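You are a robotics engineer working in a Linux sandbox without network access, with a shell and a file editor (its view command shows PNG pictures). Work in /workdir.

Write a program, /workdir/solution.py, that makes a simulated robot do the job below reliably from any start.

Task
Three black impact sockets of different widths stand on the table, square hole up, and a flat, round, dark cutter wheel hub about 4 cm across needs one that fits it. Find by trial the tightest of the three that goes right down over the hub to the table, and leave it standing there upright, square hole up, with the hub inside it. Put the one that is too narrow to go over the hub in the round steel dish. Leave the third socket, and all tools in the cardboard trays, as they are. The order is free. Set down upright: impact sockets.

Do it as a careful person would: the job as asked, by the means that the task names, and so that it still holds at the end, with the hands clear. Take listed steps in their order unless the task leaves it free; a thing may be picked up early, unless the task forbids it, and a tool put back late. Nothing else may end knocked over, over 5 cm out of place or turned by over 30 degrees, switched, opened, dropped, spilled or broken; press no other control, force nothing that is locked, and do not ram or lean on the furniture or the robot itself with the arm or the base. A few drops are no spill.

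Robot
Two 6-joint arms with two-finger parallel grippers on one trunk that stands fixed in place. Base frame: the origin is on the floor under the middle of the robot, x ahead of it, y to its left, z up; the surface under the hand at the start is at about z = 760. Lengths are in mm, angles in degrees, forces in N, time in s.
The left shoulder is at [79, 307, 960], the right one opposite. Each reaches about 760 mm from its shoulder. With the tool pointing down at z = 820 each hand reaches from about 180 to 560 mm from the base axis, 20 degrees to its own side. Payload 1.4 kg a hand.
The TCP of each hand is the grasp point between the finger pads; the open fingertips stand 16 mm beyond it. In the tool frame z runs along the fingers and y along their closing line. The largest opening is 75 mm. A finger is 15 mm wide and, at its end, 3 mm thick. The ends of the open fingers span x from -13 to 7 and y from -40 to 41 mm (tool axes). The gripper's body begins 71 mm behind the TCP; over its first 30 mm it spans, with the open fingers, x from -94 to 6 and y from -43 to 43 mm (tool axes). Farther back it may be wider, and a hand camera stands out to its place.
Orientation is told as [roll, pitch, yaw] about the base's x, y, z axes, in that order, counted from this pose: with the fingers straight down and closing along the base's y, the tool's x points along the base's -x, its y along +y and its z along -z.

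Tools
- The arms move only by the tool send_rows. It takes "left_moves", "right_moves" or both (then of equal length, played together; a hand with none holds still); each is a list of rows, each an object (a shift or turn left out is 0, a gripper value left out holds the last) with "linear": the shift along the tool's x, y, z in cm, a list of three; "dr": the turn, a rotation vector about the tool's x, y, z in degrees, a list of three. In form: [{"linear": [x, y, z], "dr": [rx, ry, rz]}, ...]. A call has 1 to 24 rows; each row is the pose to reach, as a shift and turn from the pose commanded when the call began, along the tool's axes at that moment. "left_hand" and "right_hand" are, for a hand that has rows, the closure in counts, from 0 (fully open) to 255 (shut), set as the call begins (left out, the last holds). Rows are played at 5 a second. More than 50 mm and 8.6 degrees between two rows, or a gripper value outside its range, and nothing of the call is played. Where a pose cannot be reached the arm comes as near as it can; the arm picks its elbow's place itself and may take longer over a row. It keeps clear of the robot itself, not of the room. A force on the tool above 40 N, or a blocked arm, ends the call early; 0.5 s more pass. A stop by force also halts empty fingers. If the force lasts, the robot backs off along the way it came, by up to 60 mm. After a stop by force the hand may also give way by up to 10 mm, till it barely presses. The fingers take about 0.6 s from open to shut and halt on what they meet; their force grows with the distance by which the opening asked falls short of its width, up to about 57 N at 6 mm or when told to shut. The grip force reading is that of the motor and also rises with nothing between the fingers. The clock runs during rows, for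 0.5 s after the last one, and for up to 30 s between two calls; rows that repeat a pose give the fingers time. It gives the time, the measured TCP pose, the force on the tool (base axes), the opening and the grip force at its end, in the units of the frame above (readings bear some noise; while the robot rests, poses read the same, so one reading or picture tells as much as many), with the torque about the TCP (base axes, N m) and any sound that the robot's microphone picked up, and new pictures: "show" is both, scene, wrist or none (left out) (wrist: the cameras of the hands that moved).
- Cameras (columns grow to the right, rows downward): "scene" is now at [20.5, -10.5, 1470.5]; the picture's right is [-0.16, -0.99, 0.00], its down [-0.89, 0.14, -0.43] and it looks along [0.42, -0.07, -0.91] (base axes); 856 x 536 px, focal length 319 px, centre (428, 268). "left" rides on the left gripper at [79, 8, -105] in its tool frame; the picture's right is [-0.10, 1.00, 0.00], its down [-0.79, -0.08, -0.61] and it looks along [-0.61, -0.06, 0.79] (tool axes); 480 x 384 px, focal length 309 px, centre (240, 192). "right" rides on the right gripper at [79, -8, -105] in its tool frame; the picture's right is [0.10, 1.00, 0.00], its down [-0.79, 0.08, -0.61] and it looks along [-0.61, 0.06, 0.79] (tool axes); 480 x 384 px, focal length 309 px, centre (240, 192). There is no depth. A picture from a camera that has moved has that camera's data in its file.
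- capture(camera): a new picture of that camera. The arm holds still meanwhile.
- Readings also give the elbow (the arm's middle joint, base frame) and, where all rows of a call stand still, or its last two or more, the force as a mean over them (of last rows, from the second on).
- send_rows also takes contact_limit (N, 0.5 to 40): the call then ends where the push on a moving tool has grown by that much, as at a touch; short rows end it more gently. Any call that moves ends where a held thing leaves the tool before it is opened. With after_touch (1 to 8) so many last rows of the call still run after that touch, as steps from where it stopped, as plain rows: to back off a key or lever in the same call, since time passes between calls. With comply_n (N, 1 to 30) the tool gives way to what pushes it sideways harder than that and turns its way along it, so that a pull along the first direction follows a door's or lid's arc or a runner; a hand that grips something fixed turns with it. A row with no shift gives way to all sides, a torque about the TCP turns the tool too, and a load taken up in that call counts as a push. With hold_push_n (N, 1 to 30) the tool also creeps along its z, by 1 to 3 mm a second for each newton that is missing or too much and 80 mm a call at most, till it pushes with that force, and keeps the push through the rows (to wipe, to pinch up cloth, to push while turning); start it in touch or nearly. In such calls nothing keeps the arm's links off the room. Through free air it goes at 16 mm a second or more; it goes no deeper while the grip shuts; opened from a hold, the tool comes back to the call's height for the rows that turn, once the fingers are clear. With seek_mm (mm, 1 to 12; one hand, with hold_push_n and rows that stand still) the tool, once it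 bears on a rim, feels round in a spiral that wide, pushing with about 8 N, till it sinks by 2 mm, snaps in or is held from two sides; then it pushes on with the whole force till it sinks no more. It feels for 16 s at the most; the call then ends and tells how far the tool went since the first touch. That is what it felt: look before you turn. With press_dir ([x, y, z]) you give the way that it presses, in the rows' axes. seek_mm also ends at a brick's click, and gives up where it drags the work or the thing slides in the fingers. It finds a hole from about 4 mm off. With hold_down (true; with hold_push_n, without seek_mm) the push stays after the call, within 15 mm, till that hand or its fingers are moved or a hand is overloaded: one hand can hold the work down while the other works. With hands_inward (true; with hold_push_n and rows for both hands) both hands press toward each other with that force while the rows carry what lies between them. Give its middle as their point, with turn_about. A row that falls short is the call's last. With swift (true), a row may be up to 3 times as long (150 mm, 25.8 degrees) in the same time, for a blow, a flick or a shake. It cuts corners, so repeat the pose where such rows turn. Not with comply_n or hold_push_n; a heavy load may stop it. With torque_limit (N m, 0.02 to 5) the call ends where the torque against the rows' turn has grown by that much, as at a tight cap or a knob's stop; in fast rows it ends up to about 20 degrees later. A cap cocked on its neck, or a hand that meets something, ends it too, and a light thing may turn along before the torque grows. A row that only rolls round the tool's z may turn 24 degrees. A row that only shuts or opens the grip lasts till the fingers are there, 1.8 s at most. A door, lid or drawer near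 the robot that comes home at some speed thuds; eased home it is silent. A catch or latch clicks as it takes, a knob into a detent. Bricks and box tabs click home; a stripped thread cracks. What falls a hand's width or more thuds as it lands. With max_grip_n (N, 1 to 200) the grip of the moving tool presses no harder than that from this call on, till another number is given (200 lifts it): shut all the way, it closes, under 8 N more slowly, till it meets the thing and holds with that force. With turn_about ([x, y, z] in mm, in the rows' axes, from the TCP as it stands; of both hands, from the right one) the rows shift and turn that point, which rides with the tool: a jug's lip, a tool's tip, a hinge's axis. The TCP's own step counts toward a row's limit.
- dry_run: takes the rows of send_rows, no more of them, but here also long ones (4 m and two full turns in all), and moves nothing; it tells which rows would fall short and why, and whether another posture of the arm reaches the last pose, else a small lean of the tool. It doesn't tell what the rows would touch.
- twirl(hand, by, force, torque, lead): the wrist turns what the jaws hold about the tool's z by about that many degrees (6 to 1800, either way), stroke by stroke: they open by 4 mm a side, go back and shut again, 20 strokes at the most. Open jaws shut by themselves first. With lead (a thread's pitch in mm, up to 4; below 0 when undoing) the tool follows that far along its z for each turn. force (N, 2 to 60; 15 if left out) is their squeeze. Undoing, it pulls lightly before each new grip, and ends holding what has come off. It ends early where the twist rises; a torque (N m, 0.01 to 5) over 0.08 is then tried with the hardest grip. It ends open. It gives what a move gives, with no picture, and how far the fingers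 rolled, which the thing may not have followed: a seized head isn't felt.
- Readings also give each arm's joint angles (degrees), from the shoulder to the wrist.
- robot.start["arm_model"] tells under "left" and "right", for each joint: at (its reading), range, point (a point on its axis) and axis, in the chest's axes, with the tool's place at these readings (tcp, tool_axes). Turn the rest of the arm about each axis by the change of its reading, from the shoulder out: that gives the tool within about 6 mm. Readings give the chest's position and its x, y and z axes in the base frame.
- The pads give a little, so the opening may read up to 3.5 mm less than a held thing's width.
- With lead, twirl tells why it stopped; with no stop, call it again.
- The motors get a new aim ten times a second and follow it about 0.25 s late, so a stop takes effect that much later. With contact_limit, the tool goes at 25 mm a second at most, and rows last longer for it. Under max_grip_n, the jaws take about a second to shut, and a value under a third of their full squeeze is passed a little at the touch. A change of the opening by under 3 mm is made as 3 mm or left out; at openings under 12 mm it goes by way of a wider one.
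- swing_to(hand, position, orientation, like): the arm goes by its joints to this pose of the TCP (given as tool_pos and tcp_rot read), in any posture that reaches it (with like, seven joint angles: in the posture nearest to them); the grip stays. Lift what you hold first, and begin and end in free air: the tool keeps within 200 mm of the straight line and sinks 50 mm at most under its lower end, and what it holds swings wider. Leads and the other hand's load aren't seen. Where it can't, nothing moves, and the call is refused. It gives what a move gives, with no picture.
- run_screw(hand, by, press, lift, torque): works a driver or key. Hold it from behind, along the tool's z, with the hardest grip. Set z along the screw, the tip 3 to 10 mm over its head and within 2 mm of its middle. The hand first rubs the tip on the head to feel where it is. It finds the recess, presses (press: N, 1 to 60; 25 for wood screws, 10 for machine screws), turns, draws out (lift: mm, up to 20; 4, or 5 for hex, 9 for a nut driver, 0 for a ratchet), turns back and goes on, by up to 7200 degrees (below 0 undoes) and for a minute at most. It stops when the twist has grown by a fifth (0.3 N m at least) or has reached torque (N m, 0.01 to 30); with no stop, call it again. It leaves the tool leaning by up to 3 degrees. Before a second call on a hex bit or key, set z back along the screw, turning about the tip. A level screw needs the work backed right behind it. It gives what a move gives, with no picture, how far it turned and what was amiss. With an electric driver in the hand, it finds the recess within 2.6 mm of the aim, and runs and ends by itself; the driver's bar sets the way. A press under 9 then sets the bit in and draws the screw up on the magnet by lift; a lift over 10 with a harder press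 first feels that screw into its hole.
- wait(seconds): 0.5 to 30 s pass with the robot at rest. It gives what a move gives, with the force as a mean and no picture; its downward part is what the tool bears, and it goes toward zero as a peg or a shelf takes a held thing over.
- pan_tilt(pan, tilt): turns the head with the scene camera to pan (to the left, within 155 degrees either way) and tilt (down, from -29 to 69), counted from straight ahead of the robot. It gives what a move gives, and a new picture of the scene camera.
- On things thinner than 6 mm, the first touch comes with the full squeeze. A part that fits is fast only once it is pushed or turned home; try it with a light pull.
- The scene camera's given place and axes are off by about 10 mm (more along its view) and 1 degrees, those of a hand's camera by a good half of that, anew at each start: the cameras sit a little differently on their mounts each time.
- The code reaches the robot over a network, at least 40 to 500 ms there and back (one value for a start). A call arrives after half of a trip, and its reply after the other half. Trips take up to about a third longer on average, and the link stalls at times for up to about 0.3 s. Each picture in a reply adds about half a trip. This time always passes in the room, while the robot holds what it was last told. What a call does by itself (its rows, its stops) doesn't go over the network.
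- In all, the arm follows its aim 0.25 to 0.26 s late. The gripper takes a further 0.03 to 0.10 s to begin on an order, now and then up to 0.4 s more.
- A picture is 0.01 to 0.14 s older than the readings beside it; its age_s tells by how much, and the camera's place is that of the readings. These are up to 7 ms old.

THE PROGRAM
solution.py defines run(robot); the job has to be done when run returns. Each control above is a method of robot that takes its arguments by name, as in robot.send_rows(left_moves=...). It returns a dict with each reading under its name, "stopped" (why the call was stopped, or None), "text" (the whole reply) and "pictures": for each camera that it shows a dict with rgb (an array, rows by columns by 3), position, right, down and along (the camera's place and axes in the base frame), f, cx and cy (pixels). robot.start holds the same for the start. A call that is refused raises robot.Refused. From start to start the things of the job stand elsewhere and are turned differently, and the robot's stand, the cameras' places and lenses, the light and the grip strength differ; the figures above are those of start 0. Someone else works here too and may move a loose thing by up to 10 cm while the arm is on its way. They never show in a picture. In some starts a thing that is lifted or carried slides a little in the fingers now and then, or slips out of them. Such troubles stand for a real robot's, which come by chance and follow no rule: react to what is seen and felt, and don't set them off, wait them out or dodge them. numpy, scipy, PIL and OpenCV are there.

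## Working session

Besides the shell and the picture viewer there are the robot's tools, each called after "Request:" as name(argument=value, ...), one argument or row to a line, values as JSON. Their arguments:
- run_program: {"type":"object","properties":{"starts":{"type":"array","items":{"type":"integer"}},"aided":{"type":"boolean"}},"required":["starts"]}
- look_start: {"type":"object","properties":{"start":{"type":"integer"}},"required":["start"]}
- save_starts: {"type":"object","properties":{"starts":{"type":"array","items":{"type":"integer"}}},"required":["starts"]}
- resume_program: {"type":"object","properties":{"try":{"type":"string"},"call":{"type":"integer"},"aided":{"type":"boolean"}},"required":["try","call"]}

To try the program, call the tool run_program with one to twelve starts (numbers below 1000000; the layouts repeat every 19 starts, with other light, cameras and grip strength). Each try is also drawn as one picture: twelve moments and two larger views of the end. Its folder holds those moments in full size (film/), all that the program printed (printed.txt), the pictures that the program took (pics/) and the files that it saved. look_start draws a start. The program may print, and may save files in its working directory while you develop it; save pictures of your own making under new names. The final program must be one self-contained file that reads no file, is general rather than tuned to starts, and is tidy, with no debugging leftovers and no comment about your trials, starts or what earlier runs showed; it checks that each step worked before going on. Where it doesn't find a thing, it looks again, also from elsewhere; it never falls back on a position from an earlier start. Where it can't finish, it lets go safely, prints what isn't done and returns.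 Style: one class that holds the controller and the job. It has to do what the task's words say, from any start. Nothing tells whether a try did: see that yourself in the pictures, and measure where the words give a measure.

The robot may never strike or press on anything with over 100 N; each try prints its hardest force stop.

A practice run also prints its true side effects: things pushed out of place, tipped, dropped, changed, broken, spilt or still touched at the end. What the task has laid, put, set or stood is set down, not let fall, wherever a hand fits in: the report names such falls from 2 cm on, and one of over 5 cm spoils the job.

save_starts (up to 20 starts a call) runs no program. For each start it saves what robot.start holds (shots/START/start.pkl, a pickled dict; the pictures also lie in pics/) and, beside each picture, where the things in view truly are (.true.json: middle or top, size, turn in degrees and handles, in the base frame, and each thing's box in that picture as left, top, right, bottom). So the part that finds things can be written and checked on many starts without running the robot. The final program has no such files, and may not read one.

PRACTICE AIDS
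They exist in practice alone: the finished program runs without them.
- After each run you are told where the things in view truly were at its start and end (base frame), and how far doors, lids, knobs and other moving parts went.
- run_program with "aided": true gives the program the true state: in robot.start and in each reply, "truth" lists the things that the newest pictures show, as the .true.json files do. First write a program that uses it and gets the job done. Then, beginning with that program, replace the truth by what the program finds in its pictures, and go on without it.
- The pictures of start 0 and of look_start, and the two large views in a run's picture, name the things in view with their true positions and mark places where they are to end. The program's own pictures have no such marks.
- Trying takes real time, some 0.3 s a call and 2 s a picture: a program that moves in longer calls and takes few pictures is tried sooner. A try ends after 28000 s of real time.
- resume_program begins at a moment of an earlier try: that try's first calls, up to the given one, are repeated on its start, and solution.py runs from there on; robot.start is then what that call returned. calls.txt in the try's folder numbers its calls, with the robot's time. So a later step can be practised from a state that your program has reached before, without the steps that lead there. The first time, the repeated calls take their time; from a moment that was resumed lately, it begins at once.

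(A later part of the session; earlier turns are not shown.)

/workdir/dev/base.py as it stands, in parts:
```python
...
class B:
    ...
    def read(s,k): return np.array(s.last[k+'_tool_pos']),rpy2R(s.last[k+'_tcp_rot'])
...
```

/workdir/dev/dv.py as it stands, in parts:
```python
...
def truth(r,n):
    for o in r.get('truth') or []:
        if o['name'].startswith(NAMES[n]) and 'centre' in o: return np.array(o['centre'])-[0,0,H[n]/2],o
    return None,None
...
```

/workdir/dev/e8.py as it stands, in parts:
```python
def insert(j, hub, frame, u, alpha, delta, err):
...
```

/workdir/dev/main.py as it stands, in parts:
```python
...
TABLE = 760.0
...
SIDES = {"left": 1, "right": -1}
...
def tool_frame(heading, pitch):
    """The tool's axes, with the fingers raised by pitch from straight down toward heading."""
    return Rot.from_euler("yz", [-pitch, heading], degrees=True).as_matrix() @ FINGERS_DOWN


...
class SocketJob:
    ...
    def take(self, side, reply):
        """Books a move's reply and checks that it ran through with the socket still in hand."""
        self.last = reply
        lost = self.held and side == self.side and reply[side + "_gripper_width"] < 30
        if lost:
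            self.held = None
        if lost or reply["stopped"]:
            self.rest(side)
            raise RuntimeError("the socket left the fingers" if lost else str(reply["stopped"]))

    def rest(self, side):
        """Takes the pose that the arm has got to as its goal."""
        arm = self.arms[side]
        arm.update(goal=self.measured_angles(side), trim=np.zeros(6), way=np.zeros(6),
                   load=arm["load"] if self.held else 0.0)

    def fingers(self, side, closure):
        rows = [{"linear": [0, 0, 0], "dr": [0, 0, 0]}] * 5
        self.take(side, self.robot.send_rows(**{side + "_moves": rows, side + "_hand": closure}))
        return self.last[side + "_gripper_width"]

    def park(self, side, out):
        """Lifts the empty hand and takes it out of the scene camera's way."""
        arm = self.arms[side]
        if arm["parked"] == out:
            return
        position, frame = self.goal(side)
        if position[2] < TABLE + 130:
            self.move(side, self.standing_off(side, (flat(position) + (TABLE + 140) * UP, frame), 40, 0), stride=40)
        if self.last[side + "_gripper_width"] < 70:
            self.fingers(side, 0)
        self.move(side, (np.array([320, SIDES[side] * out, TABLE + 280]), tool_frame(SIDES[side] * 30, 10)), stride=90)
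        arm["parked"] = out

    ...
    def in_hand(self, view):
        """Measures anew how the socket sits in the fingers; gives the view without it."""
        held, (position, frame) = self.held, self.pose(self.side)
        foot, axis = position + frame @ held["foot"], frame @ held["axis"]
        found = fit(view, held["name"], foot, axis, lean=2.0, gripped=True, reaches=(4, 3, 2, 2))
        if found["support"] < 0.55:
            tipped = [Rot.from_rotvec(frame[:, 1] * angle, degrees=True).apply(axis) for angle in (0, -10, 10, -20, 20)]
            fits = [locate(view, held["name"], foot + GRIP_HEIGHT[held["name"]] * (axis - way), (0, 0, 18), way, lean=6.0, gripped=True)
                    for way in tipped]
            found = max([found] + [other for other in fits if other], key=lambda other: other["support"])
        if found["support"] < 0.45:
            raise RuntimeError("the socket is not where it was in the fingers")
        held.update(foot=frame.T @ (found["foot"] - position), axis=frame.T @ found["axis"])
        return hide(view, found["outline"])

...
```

```bash
cd /workdir; ls runs | tail -30; cat dev/sum.py dev/calls.py dev/jt.py dev/show.py; cat runs/014_start8/notes.txt | head -60
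```

```text
008_start22
008_start24
008_start25
008_start28
008_start31
008_start33
008_start34
008_start35
008_start37
009_start0
009_start4
010_start0
010_start11
010_start2
010_start6
010_start8
010_start9
011_start2
012_start0
012_start4
013_start0
013_start2
014_start1
014_start10
014_start3
014_start5
014_start6
014_start7
014_start8
014_start9
import sys,re,glob
for f in sorted(glob.glob('runs/'+sys.argv[1]+'/notes.txt')):
    print('==',f[5:-10])
    for l in open(f):
        if any(k in l for k in('EXC','trial','picked')): print(re.sub(r'  +',' ',l.rstrip())[:150])
import sys; sys.path.insert(0,'/workdir/dev')
from dv import *
np.set_printoptions(precision=1,floatmode='fixed')
run=glob.glob('/workdir/runs/'+sys.argv[1])[0]; L=pickle.load(open(run+'/log.pkl','rb')); side=sys.argv[2]; name=sys.argv[3]
for a in sys.argv[4:]:
  x,y=map(int,a.split('-'))
  for i in range(x,min(y+1,len(L))):
    t,r=L[i]; p,o=truth(r,name)
    if side+'_tool_pos' in r: print(i,t.split('/')[-2:],r['call'][:5],'t%.1f'%r['t'],np.array(r[side+'_tool_pos']),'w',r[side+'_gripper_width'],'g',r[side+'_grasp_force'],np.array(r[side+'_contact_force']),r['stopped'] or '',r.get('sound') or '')
    elif p is not None: print(i,'   true',p,o.get('tilt'))
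import sys; sys.path.insert(0,'/workdir/dev')
from dv import *
np.set_printoptions(formatter={'float':lambda x:'%5.1f'%x})
L=pickle.load(open(glob.glob('runs/'+sys.argv[1])[0]+'/log.pkl','rb'))
for i in range(int(sys.argv[2]),int(sys.argv[3])+1):
    t,r=L[i]
    if 'aim' in r: s=r['side']; print(i,'t%.1f'%r['t'],'aim',r['aim'][:4],'meas',r['meas'][:4],'pos',np.array(r[s+'_tool_pos']),'pitch %.1f'%-r[s+'_tcp_rot'][1],'w',r[s+'_gripper_width'],r[s+'_grasp_force'])
# usage: show.py run cols scale idx... ; shows logged pictures by log index
import sys; sys.path.insert(0,'/workdir/dev')
from dv import *
run=glob.glob('/workdir/runs/'+sys.argv[1])[0]; L=pickle.load(open(run+'/log.pkl','rb')); cols=int(sys.argv[2]); k=float(sys.argv[3])
ims=[];lab=[]
idx=[]
for a in sys.argv[4:]:
    if '-' in a: x,y=map(int,a.split('-')); idx+=[i for i in range(x,min(y+1,len(L))) if L[i][1].get('pictures')]
    else: idx.append(int(a))
for i in idx:
    for c,p in L[i][1]['pictures'].items():
        a=(255*(np.array(p['rgb'])/255.)**.6).astype('uint8'); ims.append(cv2.resize(a,None,fx=k,fy=k,interpolation=cv2.INTER_AREA if k<1 else cv2.INTER_CUBIC)); lab.append('%d %s'%(i,L[i][0][-30:]))
sheet(ims,cols,labels=lab)
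  8   7.9 survey {'dish': [-5.0, -20.0, 0.0], 'wide': [3.0, -13.0, 0.0], 'middle': [-2.0, -15.0, 0.0], 'narrow': [-3.0, -18.0, 0.0], 'hub': [-3.0, -16.0, 0.0]}
  8   7.9 plan right pitch 48 [12, 22, -2]
 15  16.7   locate narrow d [  1.0  12.9 -21.3] ax [2.6 4.8] sup 1.00 n 120 true [ 710.0 -150.0  760.0]
 18  18.7   locate narrow d [ 2.8 -2.9  0.0] ax [0.2 0.5] sup 1.00 n 120 true [ 710.0 -150.0  760.0]
 18  18.7 plan right pitch 55 [12, 22, -2]
 20  20.3   locate narrow d [ 2.2 -4.1 -1.4] ax [0.7 0.3] sup 0.93 n 112 true [ 710.0 -150.0  760.0]
 22  21.5   locate narrow d [-2.2 -1.6 -4.8] ax [-0.7 -0.1] sup 0.94 n 113 true [ 710.0 -150.0  760.0]
 24  22.7   locate narrow d [4.5 1.2 4.2] ax [-1.5 -0.6] sup 0.94 n 113 true [ 710.0 -150.0  760.0]
 26  23.7   locate narrow d [1.6 1.1 0.5] ax [-1.6 -0.6] sup 0.94 n 113 true [ 710.0 -150.0  760.0]
 28  25.8   inhand [-0.4  0.4 -3.0] tilt [-1.8  0.5] true [ 710.0 -150.0  761.0] 1 mouth [ 724.8 -149.9  747.8]
 30  27.5 picked eye [-3.7 -3.1  1.1] bend [-3.7 -4.6  3.1] bias [ 17.2  18.9 -12.7] w 45.6
 33  29.2   locate narrow none true [ 773.0 -163.0  765.0]
 33  29.2   locate narrow none true [ 773.0 -163.0  765.0]
 33  29.2   locate narrow none true [ 773.0 -163.0  765.0]
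 33  29.2   locate narrow none true [ 773.0 -163.0  765.0]
 33  29.2   locate narrow none true [ 773.0 -163.0  765.0]
 33  29.2 EXC /try_on_hub/find_hub/carry/in_hand RuntimeError('the socket is not where it was in the fingers')
 34  29.2   locate narrow none true [ 816.0 -177.0  763.0]
 34  29.2   locate narrow none true [ 816.0 -177.0  763.0]
 34  29.2   locate narrow none true [ 816.0 -177.0  763.0]
 34  29.2   locate narrow none true [ 816.0 -177.0  763.0]
 34  29.2   locate narrow none true [ 816.0 -177.0  763.0]
 34  29.2 EXC /put_back/carry/in_hand RuntimeError('the socket is not where it was in the fingers')
 35  29.2   locate narrow none true [ 816.0 -177.0  763.0]
 35  29.2   locate narrow none true [ 816.0 -177.0  763.0]
 35  29.2   locate narrow none true [ 816.0 -177.0  763.0]
 35  29.2   locate narrow none true [ 816.0 -177.0  763.0]
 35  29.2   locate narrow none true [ 816.0 -177.0  763.0]
 35  29.2 EXC /put_back/carry/in_hand RuntimeError('the socket is not where it was in the fingers')
 36  29.2   locate narrow none true [ 816.0 -177.0  763.0]
 36  29.2   locate narrow none true [ 816.0 -177.0  763.0]
 36  29.2   locate narrow none true [ 816.0 -177.0  763.0]
 36  29.2   locate narrow none true [ 816.0 -177.0  763.0]
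 36  29.2   locate narrow none true [ 816.0 -177.0  763.0]
 36  29.2 EXC /put_back/carry/in_hand RuntimeError('the socket is not where it was in the fingers')
 37  29.2   locate narrow none true [ 816.0 -177.0  763.0]
 37  29.2   locate narrow none true [ 816.0 -177.0  763.0]
 37  29.2   locate narrow none true [ 816.0 -177.0  763.0]
 37  29.2   locate narrow none true [ 816.0 -177.0  763.0]
 37  29.2   locate narrow none true [ 816.0 -177.0  763.0]
 37  29.2 EXC /put_back/carry/in_hand RuntimeError('the socket is not where it was in the fingers')
 38  29.2   locate narrow none true [ 816.0 -177.0  763.0]
 38  29.2   locate narrow none true [ 816.0 -177.0  763.0]
 38  29.2   locate narrow none true [ 816.0 -177.0  763.0]
 38  29.2   locate narrow none true [ 816.0 -177.0  763.0]
 38  29.2   locate narrow none true [ 816.0 -177.0  763.0]
 38  29.2 EXC /put_back/carry/in_hand RuntimeError('the socket is not where it was in the fingers')
 39  29.2   locate narrow none true [ 816.0 -177.0  763.0]
 39  29.2   locate narrow none true [ 816.0 -177.0  763.0]
 39  29.2   locate narrow none true [ 816.0 -177.0  763.0]
 39  29.2   locate narrow none true [ 816.0 -177.0  763.0]
 39  29.2   locate narrow none true [ 816.0 -177.0  763.0]
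 39  29.2 EXC /put_back/carry/in_hand RuntimeError('the socket is not where it was in the fingers')
 40  29.2   locate narrow none true [ 816.0 -177.0  763.0]
 40  29.2   locate narrow none true [ 816.0 -177.0  763.0]
 40  29.2   locate narrow none true [ 816.0 -177.0  763.0]
 40  29.2   locate narrow none true [ 816.0 -177.0  763.0]
 40  29.2   locate narrow none true [ 816.0 -177.0  763.0]
 40  29.2 EXC /put_back/carry/in_hand RuntimeError('the socket is not where it was in the fingers')
 41  29.2   locate narrow none true [ 816.0 -177.0  763.0]
```

```bash
cd /workdir; python dev/calls.py '014_start8' right narrow 22-35; python dev/jt.py 014_start8 20 33; python dev/show.py 014_start8 4 0.7 26-34; cat runs/014_start8/printed.txt | tail -8; ls runs/014_start8 runs/014_start8/film
```

```text
22    true [ 710.0 -150.0  760.0] 0
23 ['move', 'swing'] swing t22.7 [ 719.6 -151.8  780.0] w 74.9 g 0.0 [-14.0  -3.2   3.7]  
24    true [ 710.0 -150.0  760.0] 0
25 ['move', 'swing'] swing t23.7 [ 725.6 -149.4  786.7] w 74.9 g 0.0 [-2.7 -0.4  1.6]  
26    true [ 710.0 -150.0  760.0] 0
27 ['', 'pick'] send_ t25.8 [ 725.8 -149.4  785.8] w 45.6 g 49.7 [-3.3  0.0  1.5]  
28    true [ 710.0 -150.0  761.0] 1
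29 ['move', 'swing'] swing t26.7 [ 727.0 -148.6  787.1] w 45.6 g 49.4 [ 5.5  2.2 -5.7]  
30 ['move', 'swing'] swing t27.5 [ 726.5 -147.9  787.6] w 45.6 g 49.7 [ 2.9 -0.4 -6.7]  
31 ['move', 'swing'] swing t28.4 [ 718.9 -151.5  781.1] w 45.6 g 49.1 [ 4.8  2.4 -6.9]  
32 ['move', 'swing'] swing t29.2 [ 743.0 -145.3  847.2] w 37.1 g 0.1 [ 5.7  1.0 -3.7]  
33    true [ 773.0 -163.0  765.0] 116
34    true [ 816.0 -177.0  763.0] 177
35    true [ 816.0 -177.0  763.0] 177
21 t21.5 aim [ 14.3  70.4  49.9   9.3] meas [ 14.4  69.8  49.3   9.8] pos [713.1 -151.2 800.0] pitch 51.0 w 74.9 0.0
23 t22.7 aim [ 14.1  75.4  43.2  11.3] meas [ 14.2  75.1  42.8  11.8] pos [719.6 -151.8 780.0] pitch 50.2 w 74.9 0.0
25 t23.7 aim [ 14.2  77.0  38.8  14.1] meas [ 14.3  76.8  37.9  14.5] pos [725.6 -149.4 786.7] pitch 50.6 w 74.9 0.0
29 t26.7 aim [ 14.2  74.0  39.3  10.9] meas [ 14.2  76.4  39.1  12.9] pos [727.0 -148.6 787.1] pitch 51.5 w 45.6 49.4
30 t27.5 aim [ 14.2  72.5  38.7   8.9] meas [ 14.3  76.2  39.4  12.9] pos [726.5 -147.9 787.6] pitch 51.4 w 45.6 49.7
31 t28.4 aim [ 14.0  74.6  32.8  14.4] meas [ 14.1  79.1  32.4  21.3] pos [718.9 -151.5 781.1] pitch 47.2 w 45.6 49.1
32 t29.2 aim [ 13.9  73.4  27.2  19.1] meas [ 14.0  78.0  24.2  23.2] pos [743.0 -145.3 847.2] pitch 54.6 w 37.1 0.1
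Starting over: the socket is not where it was in the fingers
Starting over: the socket is not where it was in the fingers
Starting over: the socket is not where it was in the fingers
Starting over: the socket is not where it was in the fingers
Starting over: the socket is not where it was in the fingers
Starting over: the socket is not where it was in the fingers
Starting over: the socket is not where it was in the fingers
Not done.
runs/014_start8:
calls.txt
film
film.png
log.pkl
notes.txt
pics
printed.txt
solution.py

runs/014_start8/film:
00_0s.png
01_6s.png
02_6s.png
03_8s.png
04_13s.png
05_19s.png
06_19s.png
07_24s.png
08_29s.png
09_34s.png
10_34s.png
11_35s.png
```

View /tmp/m.png

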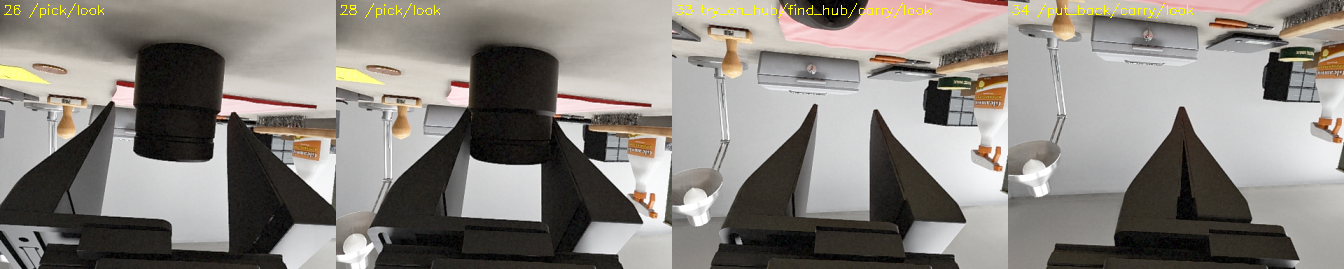

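```bash
cd /workdir; cat > dev/slips.py <<'E'
import sys; sys.path.insert(0,'/workdir/dev')
from dv import *
np.set_printoptions(precision=1,floatmode='fixed')
for run in sorted(glob.glob('/workdir/runs/'+sys.argv[1])):
    try: L=pickle.load(open(run+'/log.pkl','rb'))
    except Exception: continue
    for side in('left','right'):
        prev=None;pi=None
        for i,(t,r) in enumerate(L):
            if side+'_grasp_force' not in r: continue
            if prev is not None and prev[side+'_grasp_force']>30 and 30<prev[side+'_gripper_width']<70 and r[side+'_grasp_force']<30 and r.get('call')!='send_rows':
                print('==',run[-12:],side,i,t[-50:])
                k=0
                for j in range(max(0,i-4),min(len(L),i+5)):
                    tt,q=L[j]
                    if side+'_tool_pos' in q: print('  ',j,q['call'][:5],'t%.1f'%q['t'],np.array(q[side+'_tool_pos']),'p%.1f'%-q[side+'_tcp_rot'][1],'w',q[side+'_gripper_width'],'g',q[side+'_grasp_force'],np.array(q[side+'_contact_force']),q['stopped'] or '',q.get('sound') or '')
                    else:
                        print('  ',j,'true',[(n,truth(q,n)[0],truth(q,n)[1].get('tilt')) for n in('narrow','middle') if truth(q,n)[0] is not None])
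            prev=r
E
python dev/slips.py '01[0-4]*'
```

```text
== s/010_start6 left 72 /try_on_hub/carry/lift/move/swing
   68 swing t119.5 [560.8  77.2 802.2] p48.2 w 44.4 g 50.1 [ 1.7 -0.6 -1.2]  
   69 swing t120.6 [561.0  77.1 803.1] p48.3 w 44.4 g 50.9 [-2.3  1.4 -4.2]  
   70 swing t121.8 [561.7  77.8 803.3] p48.4 w 44.4 g 50.4 [-5.2  1.7 -4.7]  
   71 swing t123.0 [556.5  80.5 804.7] p46.0 w 44.4 g 50.3 [-1.4  0.7 -7.3]  
   72 swing t124.2 [560.2  79.0 819.2] p46.4 w 44.8 g 0.1 [-1.5 -0.1 -5.0]  
   73 swing t125.2 [578.1  70.7 850.3] p51.8 w 0.0 g 39.6 [ 0.3 -0.5 -0.1] stopped (left hand): the held thing left the tool; the commanded pose is now the measured one 
   74 send_ t126.8 [552.4  83.4 897.1] p52.2 w 0.0 g 39.7 [ 6.6 -4.5 -0.2]  
   75 send_ t129.1 [551.6  83.6 896.2] p52.1 w 74.9 g 0.0 [ 4.7 -1.6 -1.5]  
   76 send_ t133.1 [ 318.5  438.3 1038.1] p10.0 w 74.9 g 0.0 [-6.6 -2.5 -4.6]  
== s/014_start5 left 109 /try_on_hub/find_hub/carry/move/swing
   105 swing t88.5 [498.6 111.4 821.5] p47.8 w 58.2 g 52.1 [ -3.1   1.0 -10.6]  
   106 swing t89.3 [498.0 111.1 833.9] p48.0 w 58.2 g 51.9 [ -0.3   0.1 -10.7]  
   107 true [('narrow', array([ 464.0, -248.0,  774.0]), 0), ('middle', array([492.0, 119.0, 788.0]), 0)]
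   108 swing t90.3 [490.7  81.8 837.5] p48.0 w 58.2 g 52.0 [-7.3  2.9 -5.8]  
   109 swing t91.1 [486.6  51.3 838.6] p49.4 w 59.1 g 0.0 [-3.3  2.7 -3.2]  
   110 true [('narrow', array([ 464.0, -248.0,  774.0]), 0), ('middle', array([476.0,  66.0, 760.0]), 0)]
   111 true [('narrow', array([ 464.0, -248.0,  774.0]), 0), ('middle', array([476.0,  66.0, 760.0]), 0)]
   112 true [('narrow', array([ 464.0, -248.0,  774.0]), 0), ('middle', array([476.0,  66.0, 760.0]), 0)]
   113 true [('narrow', array([ 464.0, -248.0,  774.0]), 0), ('middle', array([476.0,  66.0, 760.0]), 0)]
== s/014_start8 right 32 /try_on_hub/find_hub/carry/lift/move/swing
   28 true [('narrow', array([ 710.0, -150.0,  761.0]), 1), ('middle', array([690.0,  70.0, 760.0]), 0)]
   29 swing t26.7 [ 727.0 -148.6  787.1] p51.5 w 45.6 g 49.4 [ 5.5  2.2 -5.7]  
   30 swing t27.5 [ 726.5 -147.9  787.6] p51.4 w 45.6 g 49.7 [ 2.9 -0.4 -6.7]  
   31 swing t28.4 [ 718.9 -151.5  781.1] p47.2 w 45.6 g 49.1 [ 4.8  2.4 -6.9]  
   32 swing t29.2 [ 743.0 -145.3  847.2] p54.6 w 37.1 g 0.1 [ 5.7  1.0 -3.7]  
   33 true [('narrow', array([ 773.0, -163.0,  765.0]), 116), ('middle', array([690.0,  70.0, 760.0]), 0)]
   34 true [('narrow', array([ 816.0, -177.0,  763.0]), 177), ('middle', array([690.0,  70.0, 760.0]), 0)]
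   35 true [('narrow', array([ 816.0, -177.0,  763.0]), 177), ('middle', array([690.0,  70.0, 760.0]), 0)]
   36 true [('narrow', array([ 816.0, -177.0,  763.0]), 177), ('middle', array([690.0,  70.0, 760.0]), 0)]
```

```bash
cd /workdir; for s in 9 6 1 3 5 7 10; do echo == $s; python - <<E
import sys; sys.path.insert(0,'/workdir/dev')
from dv import *
np.set_printoptions(formatter={'float':lambda x:'%5.1f'%x})
L=pickle.load(open('runs/014_start$s/log.pkl','rb'))
rows={}
for i,(t,r) in enumerate(L):
    if 'aim' in r and 'carry' in t and 'lift' not in t:
        s=r['side']; w=r[s+'_gripper_width']; load=5.5 if w<50 else 8.4
        if r[s+'_grasp_force']<30: continue
        rows.setdefault((s,load),[]).append(np.r_[(r['meas']-r['aim'])[1:4], np.degrees(r['lever']*load/np.array([80,80,80,12,12,12]))[1:4]])
for k,v in rows.items(): v=np.array(v); print(k,len(v),'lag',v[:,:3].mean(0),'model',v[:,3:].mean(0),'sd',(v[:,:3]-v[:,3:]).std(0))
E
done; python - <<'E'
import sys; sys.path.insert(0,'/workdir/dev')
from dv import *
import json
print(open('/workdir/dev/dv.py').read())
E
```

```text
== 9
('left', 5.5) 13 lag [  1.4   1.5   3.6] model [  1.9   1.4   3.9] sd [  0.8   0.5   0.7]
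('left', 8.4) 3 lag [  3.0   1.2   5.6] model [  2.4   1.9   5.5] sd [  0.1   0.1   0.2]
== 6
('left', 5.5) 13 lag [  1.6   1.6   3.3] model [  2.2   1.4   3.4] sd [  1.0   0.8   0.7]
('left', 8.4) 3 lag [  3.8   1.2   6.2] model [  3.0   2.1   5.5] sd [  0.1   0.2   0.4]
== 1
('right', 5.5) 12 lag [  2.4   0.6   3.5] model [  1.7   1.3   3.4] sd [  0.1   0.2   0.4]
('left', 8.4) 3 lag [  1.7   2.4   4.4] model [  3.0   2.1   5.6] sd [  0.1   0.1   0.1]
== 3
('left', 5.5) 13 lag [  1.6   1.6   3.4] model [  2.1   1.5   3.9] sd [  1.0   0.6   0.7]
('left', 8.4) 3 lag [  3.5   1.2   5.6] model [  2.8   2.0   5.6] sd [  0.0   0.1   0.2]
== 5
('right', 5.5) 11 lag [  2.4   0.7   4.4] model [  1.7   1.3   3.8] sd [  0.1   0.2   0.2]
('left', 8.4) 1 lag [  1.4   2.2   5.0] model [  2.8   2.1   6.0] sd [  0.0   0.0   0.0]
== 7
('right', 5.5) 12 lag [  2.5   0.7   4.2] model [  1.8   1.3   3.5] sd [  0.1   0.2   0.2]
('left', 8.4) 2 lag [  1.9   2.4   5.0] model [  3.2   2.1   5.5] sd [  0.1   0.3   0.1]
== 10
('right', 5.5) 12 lag [  2.5   0.9   4.0] model [  1.8   1.4   3.7] sd [  0.1   0.2   0.3]
('left', 8.4) 3 lag [  1.8   2.6   3.8] model [  3.2   2.1   4.5] sd [  0.2   0.0   0.1]
import pickle,numpy as np,sys,cv2,glob
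sys.path.insert(0,'/workdir/dev')
from PIL import Image
np.set_printoptions(suppress=True,linewidth=200,precision=2)
NAMES={'narrow':'loose impact','middle':'large impact','wide':'giant impact','hub':'cutter wheel','dish':'steel parts'}
H={'narrow':56,'middle':56,'wide':84,'hub':14,'dish':42}
def truth(r,n):
    for o in r.get('truth') or []:
        if o['name'].startswith(NAMES[n]) and 'centre' in o: return np.array(o['centre'])-[0,0,H[n]/2],o
    return None,None
def draw(pic,fits,k=3,box=None,gamma=.6):
    a=(255*(np.array(pic['rgb'])/255.)**gamma).astype('uint8')
    if box is None:
        P=np.vstack([f['outline'] for f in fits]); c=((P.min(0)+P.max(0))/2).astype(int); h=int(200/k)
        x0=int(np.clip(c[0]-h,0,a.shape[1]-2*h));y0=int(np.clip(c[1]-h,0,a.shape[0]-2*h)); box=(x0,y0,x0+2*h,y0+2*h)
    a=cv2.resize(a[box[1]:box[3],box[0]:box[2]],None,fx=k,fy=k,interpolation=cv2.INTER_CUBIC)
    for f in fits:
        z,px,n,sh,res,ag,seen,w=f['dbg']
        for p,g,s in zip(px,ag,seen):
            q=((p-box[:2]+.5)*k-.5)
            cv2.circle(a,(int(round(q[0])),int(round(q[1]))),1,(0,255,0) if g else (255,0,0) if s else (0,100,255),-1)
    return a
def sheet(ims,cols,out='/tmp/m.png',labels=None):
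    h=max(i.shape[0] for i in ims);w=max(i.shape[1] for i in ims)
    W=np.zeros((h*((len(ims)+cols-1)//cols),w*cols,3),'uint8')
    for j,i in enumerate(ims):
        i=i.copy()
        if labels: cv2.putText(i,labels[j],(3,14),0,.45,(255,255,0),1)
        W[j//cols*h:j//cols*h+i.shape[0],j%cols*w:j%cols*w+i.shape[1]]=i
    Image.fromarray(W).save(out)
```

```bash
cd /workdir; for s in 9 6 1 3 5 7 10; do echo == $s; grep -E 'inhand|picked' runs/014_start$s/notes.txt | sed -E 's/ +/ /g' | awk '{ if ($3=="picked") printf "\n"; else printf "%s ", $0 }' | grep -oE 'inhand \[[^]]*\] tilt \[[^]]*\]|^$' | sed -E 's/inhand //; s/ tilt / /' | tr '\n' ';' | cut -c1-900; echo; done
```

```text
== 9
[ 3.6 0.2 -3.3] [ 0.2 -0.2];[ 3.5 0.2 -3.1] [-0.3 0.1];[ 3.5 0.1 -3.2] [ 0.3 -0.3];[ 3.3 0.1 -3.1] [-6.6 2.1];[ 3.4 0.2 -3.2] [-6.1 2.2];[ 3.6 0.2 -4.1] [-2.3 0.7];[ 3.4 0.2 -3.6] [0.4 0.0];[ 3.4 0.2 -3.8] [ 0.4 -0.2];[ 4.0 0.1 -4.2] [-0.7 0.5];[-5.0 0.4 -8.3] [-0.4 -0.2];[-5.1 0.5 -8.4] [-0.5 0.2];[-5.1 0.4 -8.3] [-0.1 -0.0];[-5.3 0.4 -8.0] [-6.0 2.0];[-5.2 0.4 -8.1] [-6.6 2.0];[-5.2 0.4 -8.2] [-6.7 2.1];[-5.0 0.4 -8.3] [-0.8 -0.0];[-5.0 0.4 -8.1] [-0.2 -0.1];

== 6
[ 0.1 0.5 -3.9] [-1.0 2.0];[-0.6 0.3 -3.1] [ 1.1 -2.9];[-1.0 0.6 -3.9] [-0.3 0.7];[-1.1 0.5 -3.8] [-0.3 0.4];[-1.1 0.4 -3.7] [0.2 0.0];[-1.1 0.5 -3.6] [-6.7 2.3];[-1.1 0.5 -3.6] [-6.7 2.4];[-1.0 0.4 -3.7] [-6.7 2.2];[-0.9 0.4 -3.8] [-2.2 0.8];[-1.1 0.4 -3.6] [-0.2 0.0];[-1.0 0.7 -4.0] [0.8 0.1];[-0.8 0.4 -3.9] [-0.6 -0.0];[-0.3 0.0 -6.7] [-0.5 -0.2];[-0.5 0.1 -6.6] [-0.6 0.0];[-0.4 0.1 -6.6] [0.2 0.1];[-0.5 0.1 -6.6] [-7.1 2.2];[-0.4 0.1 -6.5] [-6.4 2.0];[-0.4 0.1 -6.6] [-7.1 2.2];[-0.2 0.1 -6.7] [-0.4 0.2];[-0.1 -0.1 -6.8] [-0.3 -0.0];

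== 1
[ 3.6 0.1 -5.1] [-2.1 -1.4];[ 3.6 0.1 -4.6] [ 0.5 -0.1];[ 3.7 -0.0 -4.8] [ 1.0 -0.3];[ 3.4 0.1 -4.6] [-5.7 -3.0];[ 3.2 -0.4 -4.2] [-5.3 -4.3];[ 3.5 -0.5 -4.4] [-6.0 -4.0];[ 3.4 -0.2 -4.4] [-1.5 -0.5];[ 3.6 0.4 -3.7] [-2.9 0.0];[ 3.6 0.1 -5.3] [-0.6 0.5];[ 3.5 -0.3 -4.8] [-0.6 -0.1];[-0.9 0.1 -6.8] [-1.6 1.2];[-0.7 0.2 -6.8] [-0.3 0.5];[-0.7 0.2 -6.9] [0.3 0.4];[-0.8 0.2 -6.9] [-4.8 4.5];[-0.7 0.2 -6.9] [-5.2 4.6];[-0.8 0.2 -6.9] [-5.6 4.9];[-0.8 0.2 -6.9] [-5.3 4.6];[-0.5 0.2 -6.9] [-0.7 0.6];[ 0.1 0.2 -7.0] [-1.0 1.2];

== 3
[-1.7 0.2 -3.7] [0.1 0.1];[ 3.9 0.1 -3.4] [ 0.9 -1.0];[ 3.9 0.1 -3.6] [ 1.6 -1.4];[ 3.8 0.0 -3.5] [-6.8 2.7];[ 3.7 0.0 -3.6] [-6.2 2.7];[ 3.7 0.0 -3.5] [-6.0 2.5];[ 3.7 0.1 -3.5] [-1.8 0.9];[ 3.9 0.1 -3.5] [-0.8 0.2];[ 3.8 0.3 -3.2] [-0.1 0.9];[ 3.7 -0.5 -3.6] [-1.1 -1.1];[-4.7 0.3 -7.2] [-0.4 0.1];[-4.9 0.3 -7.0] [-0.5 0.1];[-4.9 0.3 -7.0] [-0.1 0.0];[-5.0 0.3 -6.9] [-6.9 3.1];[-4.9 0.3 -7.0] [-6.4 2.7];[-4.9 0.3 -7.0] [-6.6 2.9];[-4.7 0.3 -7.2] [-0.3 -0.1];[-4.7 0.3 -7.0] [ 0.1 -0.3];

== 5
[ 0.3 0.5 -4.5] [ 0.1 -0.0];[ 0.0 0.5 -4.2] [-0.0 -0.0];[ 0.1 0.4 -4.4] [0.6 0.3];[-0.1 0.6 -3.5] [-7.5 -5.1];[-0.4 0.3 -3.2] [-4.8 -4.2];[-1.1 0.2 -2.5] [3.2 1.7];[-0.1 0.6 -3.4] [-5.0 -2.3];[-0.1 0.6 -4.4] [-4.1 0.4];[ 0.0 0.4 -4.0] [-0.5 -0.0];[-4.1 -0.2 -6.6] [0.0 0.2];[-4.2 -0.2 -6.6] [-0.5 0.1];

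== 7
[-0.6 -0.6 -3.8] [ 0.3 -0.7];[-0.8 -0.3 -3.6] [-0.2 0.1];[-0.8 -0.2 -3.6] [-0.4 0.9];[-0.7 -0.3 -3.7] [-6.7 -3.8];[-0.8 -0.3 -3.8] [-5.6 -3.2];[-0.9 -0.3 -3.6] [-6.2 -3.4];[-0.9 -0.3 -3.6] [-6.1 -3.3];[-0.9 -0.2 -3.4] [-5.8 -3.1];[-1.0 -0.1 -3.6] [-1.7 -0.5];[-0.8 -0.2 -3.6] [-0.3 -0.2];[-0.8 -0.4 -3.7] [-0.8 -0.4];[-1.2 -0.7 -3.0] [-0.6 -0.1];[-3.3 -0.5 -6.1] [0.1 0.1];[-3.3 -0.5 -6.2] [-0.6 0.3];[-3.4 -0.4 -6.1] [ 0.6 -0.2];[-3.8 -0.4 -5.7] [-4.8 3.6];[-3.5 -0.5 -6.1] [-7.0 5.1];[-3.5 -0.5 -6.1] [-5.4 4.2];[-3.5 -0.5 -6.0] [-5.7 4.5];[-3.3 -0.4 -6.1] [-0.6 0.5];[-3.2 -0.4 -6.2] [0.1 0.3];

== 10
[ 0.0 0.2 -4.1] [ 0.1 -0.4];[-0.2 0.4 -4.1] [-0.4 0.2];[-0.2 0.3 -4.0] [0.4 0.4];[-0.2 0.3 -4.1] [-7.0 -3.9];[-0.5 0.3 -3.7] [-5.4 -3.1];[-0.5 0.2 -3.4] [-7.1 -3.9];[-0.5 0.2 -3.8] [-0.0 -0.1];[-0.2 0.3 -4.2] [-1.2 -0.6];[-0.2 0.4 -4.3] [-1.1 0.1];[-0.7 0.1 -3.3] [-0.7 0.1];[-3.3 -0.6 -8.5] [-2.7 1.1];[-3.4 -0.6 -8.4] [-0.6 0.3];[-3.4 -0.6 -8.4] [0.0 0.1];[-3.4 -0.6 -8.4] [-5.6 4.3];[-3.4 -0.6 -8.4] [-5.7 4.3];[-3.4 -0.6 -8.4] [-5.9 4.4];[-3.4 -0.6 -8.4] [-5.8 4.4];[-3.4 -0.6 -8.4] [-5.7 4.1];[-3.4 -0.8 -8.3] [-0.4 -0.3];[ -1.7 -0.3 -11.8] [-2.1 -0.4];
```

```bash
cd /workdir; python - <<'E'
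import re
s=open('dev/main.py').read()
s=s.replace('''        self.last = reply
        lost = self.held and side == self.side and reply[side + "_gripper_width"] < 30
        if lost:
            self.held = None
        if lost or reply["stopped"]:
            self.rest(side)
            raise RuntimeError("the socket left the fingers" if lost else str(reply["stopped"]))
''','''        self.last = reply
        if self.held and not self.gripping():
            self.check_grip()
        if reply["stopped"]:
            self.rest(side)
            raise RuntimeError(str(reply["stopped"]))

    def gripping(self):
        return self.last[self.side + "_gripper_width"] > 30 and self.last[self.side + "_grasp_force"] > 10

    def check_grip(self):
        """Lets the fingers settle and checks that they still hold the socket."""
        self.last = self.robot.wait(seconds=0.7)
        if not self.gripping():
            self.held = None
            self.rest(self.side)
            raise RuntimeError("the socket left the fingers")
''')
s=s.replace('''        if found["support"] < 0.45:
            raise RuntimeError("the socket is not where it was in the fingers")
''','''        if found["support"] < 0.45:
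            self.check_grip()
            return view
''')
s=s.replace("tool_frame(SIDES[side] * 30, 10)), stride=90)","tool_frame(SIDES[side] * 30, 22)), stride=90)")
s=s.replace("np.array([320, SIDES[side] * out, TABLE + 280])","np.array([340, SIDES[side] * out, TABLE + 280])")
open('dev/main.py','w').write(s)
E
cat dev/main.py dev/wrap.py > solution.py; python -c "import solution"; python - <<'E'
import pickle,json,glob,numpy as np
for s in range(19):
    T=json.load(open(glob.glob(f'/workdir/shots/{s}/pics/*scene*.true.json')[0]))
    T=T if isinstance(T,list) else T.get('things',T)
    P={}
    for o in T:
        for k,n in (('loose impact','n'),('large impact','m'),('cutter wheel','h'),('steel parts','d')):
            if o['name'].startswith(k) and 'centre' in o: P[n]=np.array(o['centre'][:2])
    print(s,P['h'],' '.join('%s L%d R%d'%(n,np.linalg.norm(P[n]-[60,300]),np.linalg.norm(P[n]-[60,-300])) for n in 'nmhd'))
E
```

```text
0 [450. -50.] n L636 R474 m L487 R567 h L524 R463 d L721 R400
1 [450. -50.] n L636 R474 m L487 R567 h L524 R463 d L721 R400
2 [650.  50.] n L738 R696 m L643 R786 h L640 R686 d L781 R608
3 [500. 100.] n L583 R583 m L486 R707 h L483 R594 d L636 R474
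4 [500.   0.] n L640 R538 m L512 R637 h L532 R532 d L710 R452
5 [450.   0.] n L602 R492 m L466 R601 h L492 R492 d L680 R403
6 [550. 150.] n L604 R651 m L530 R778 h L512 R665 d L640 R538
7 [500. -50.] n L672 R522 m L532 R606 h L562 R506 d L750 R450
8 [650. -50.] n L790 R667 m L670 R730 h L686 R640 d L848 R600
9 [450. 150.] n L514 R570 m L431 R714 h L417 R595 d L565 R447
10 [500. -50.] n L672 R522 m L532 R606 h L562 R506 d L750 R450
11 [500. -50.] n L672 R522 m L532 R606 h L562 R506 d L750 R450
12 [500.   0.] n L640 R538 m L512 R637 h L532 R532 d L710 R452
13 [500. 100.] n L583 R583 m L486 R707 h L483 R594 d L636 R474
14 [500.   0.] n L640 R538 m L512 R637 h L532 R532 d L710 R452
15 [600.  50.] n L694 R650 m L594 R746 h L595 R643 d L743 R559
16 [500.  50.] n L610 R559 m L497 R671 h L506 R562 d L672 R460
17 [500. -50.] n L672 R522 m L532 R606 h L562 R506 d L750 R450
18 [450.   0.] n L602 R492 m L466 R601 h L492 R492 d L680 R403
```

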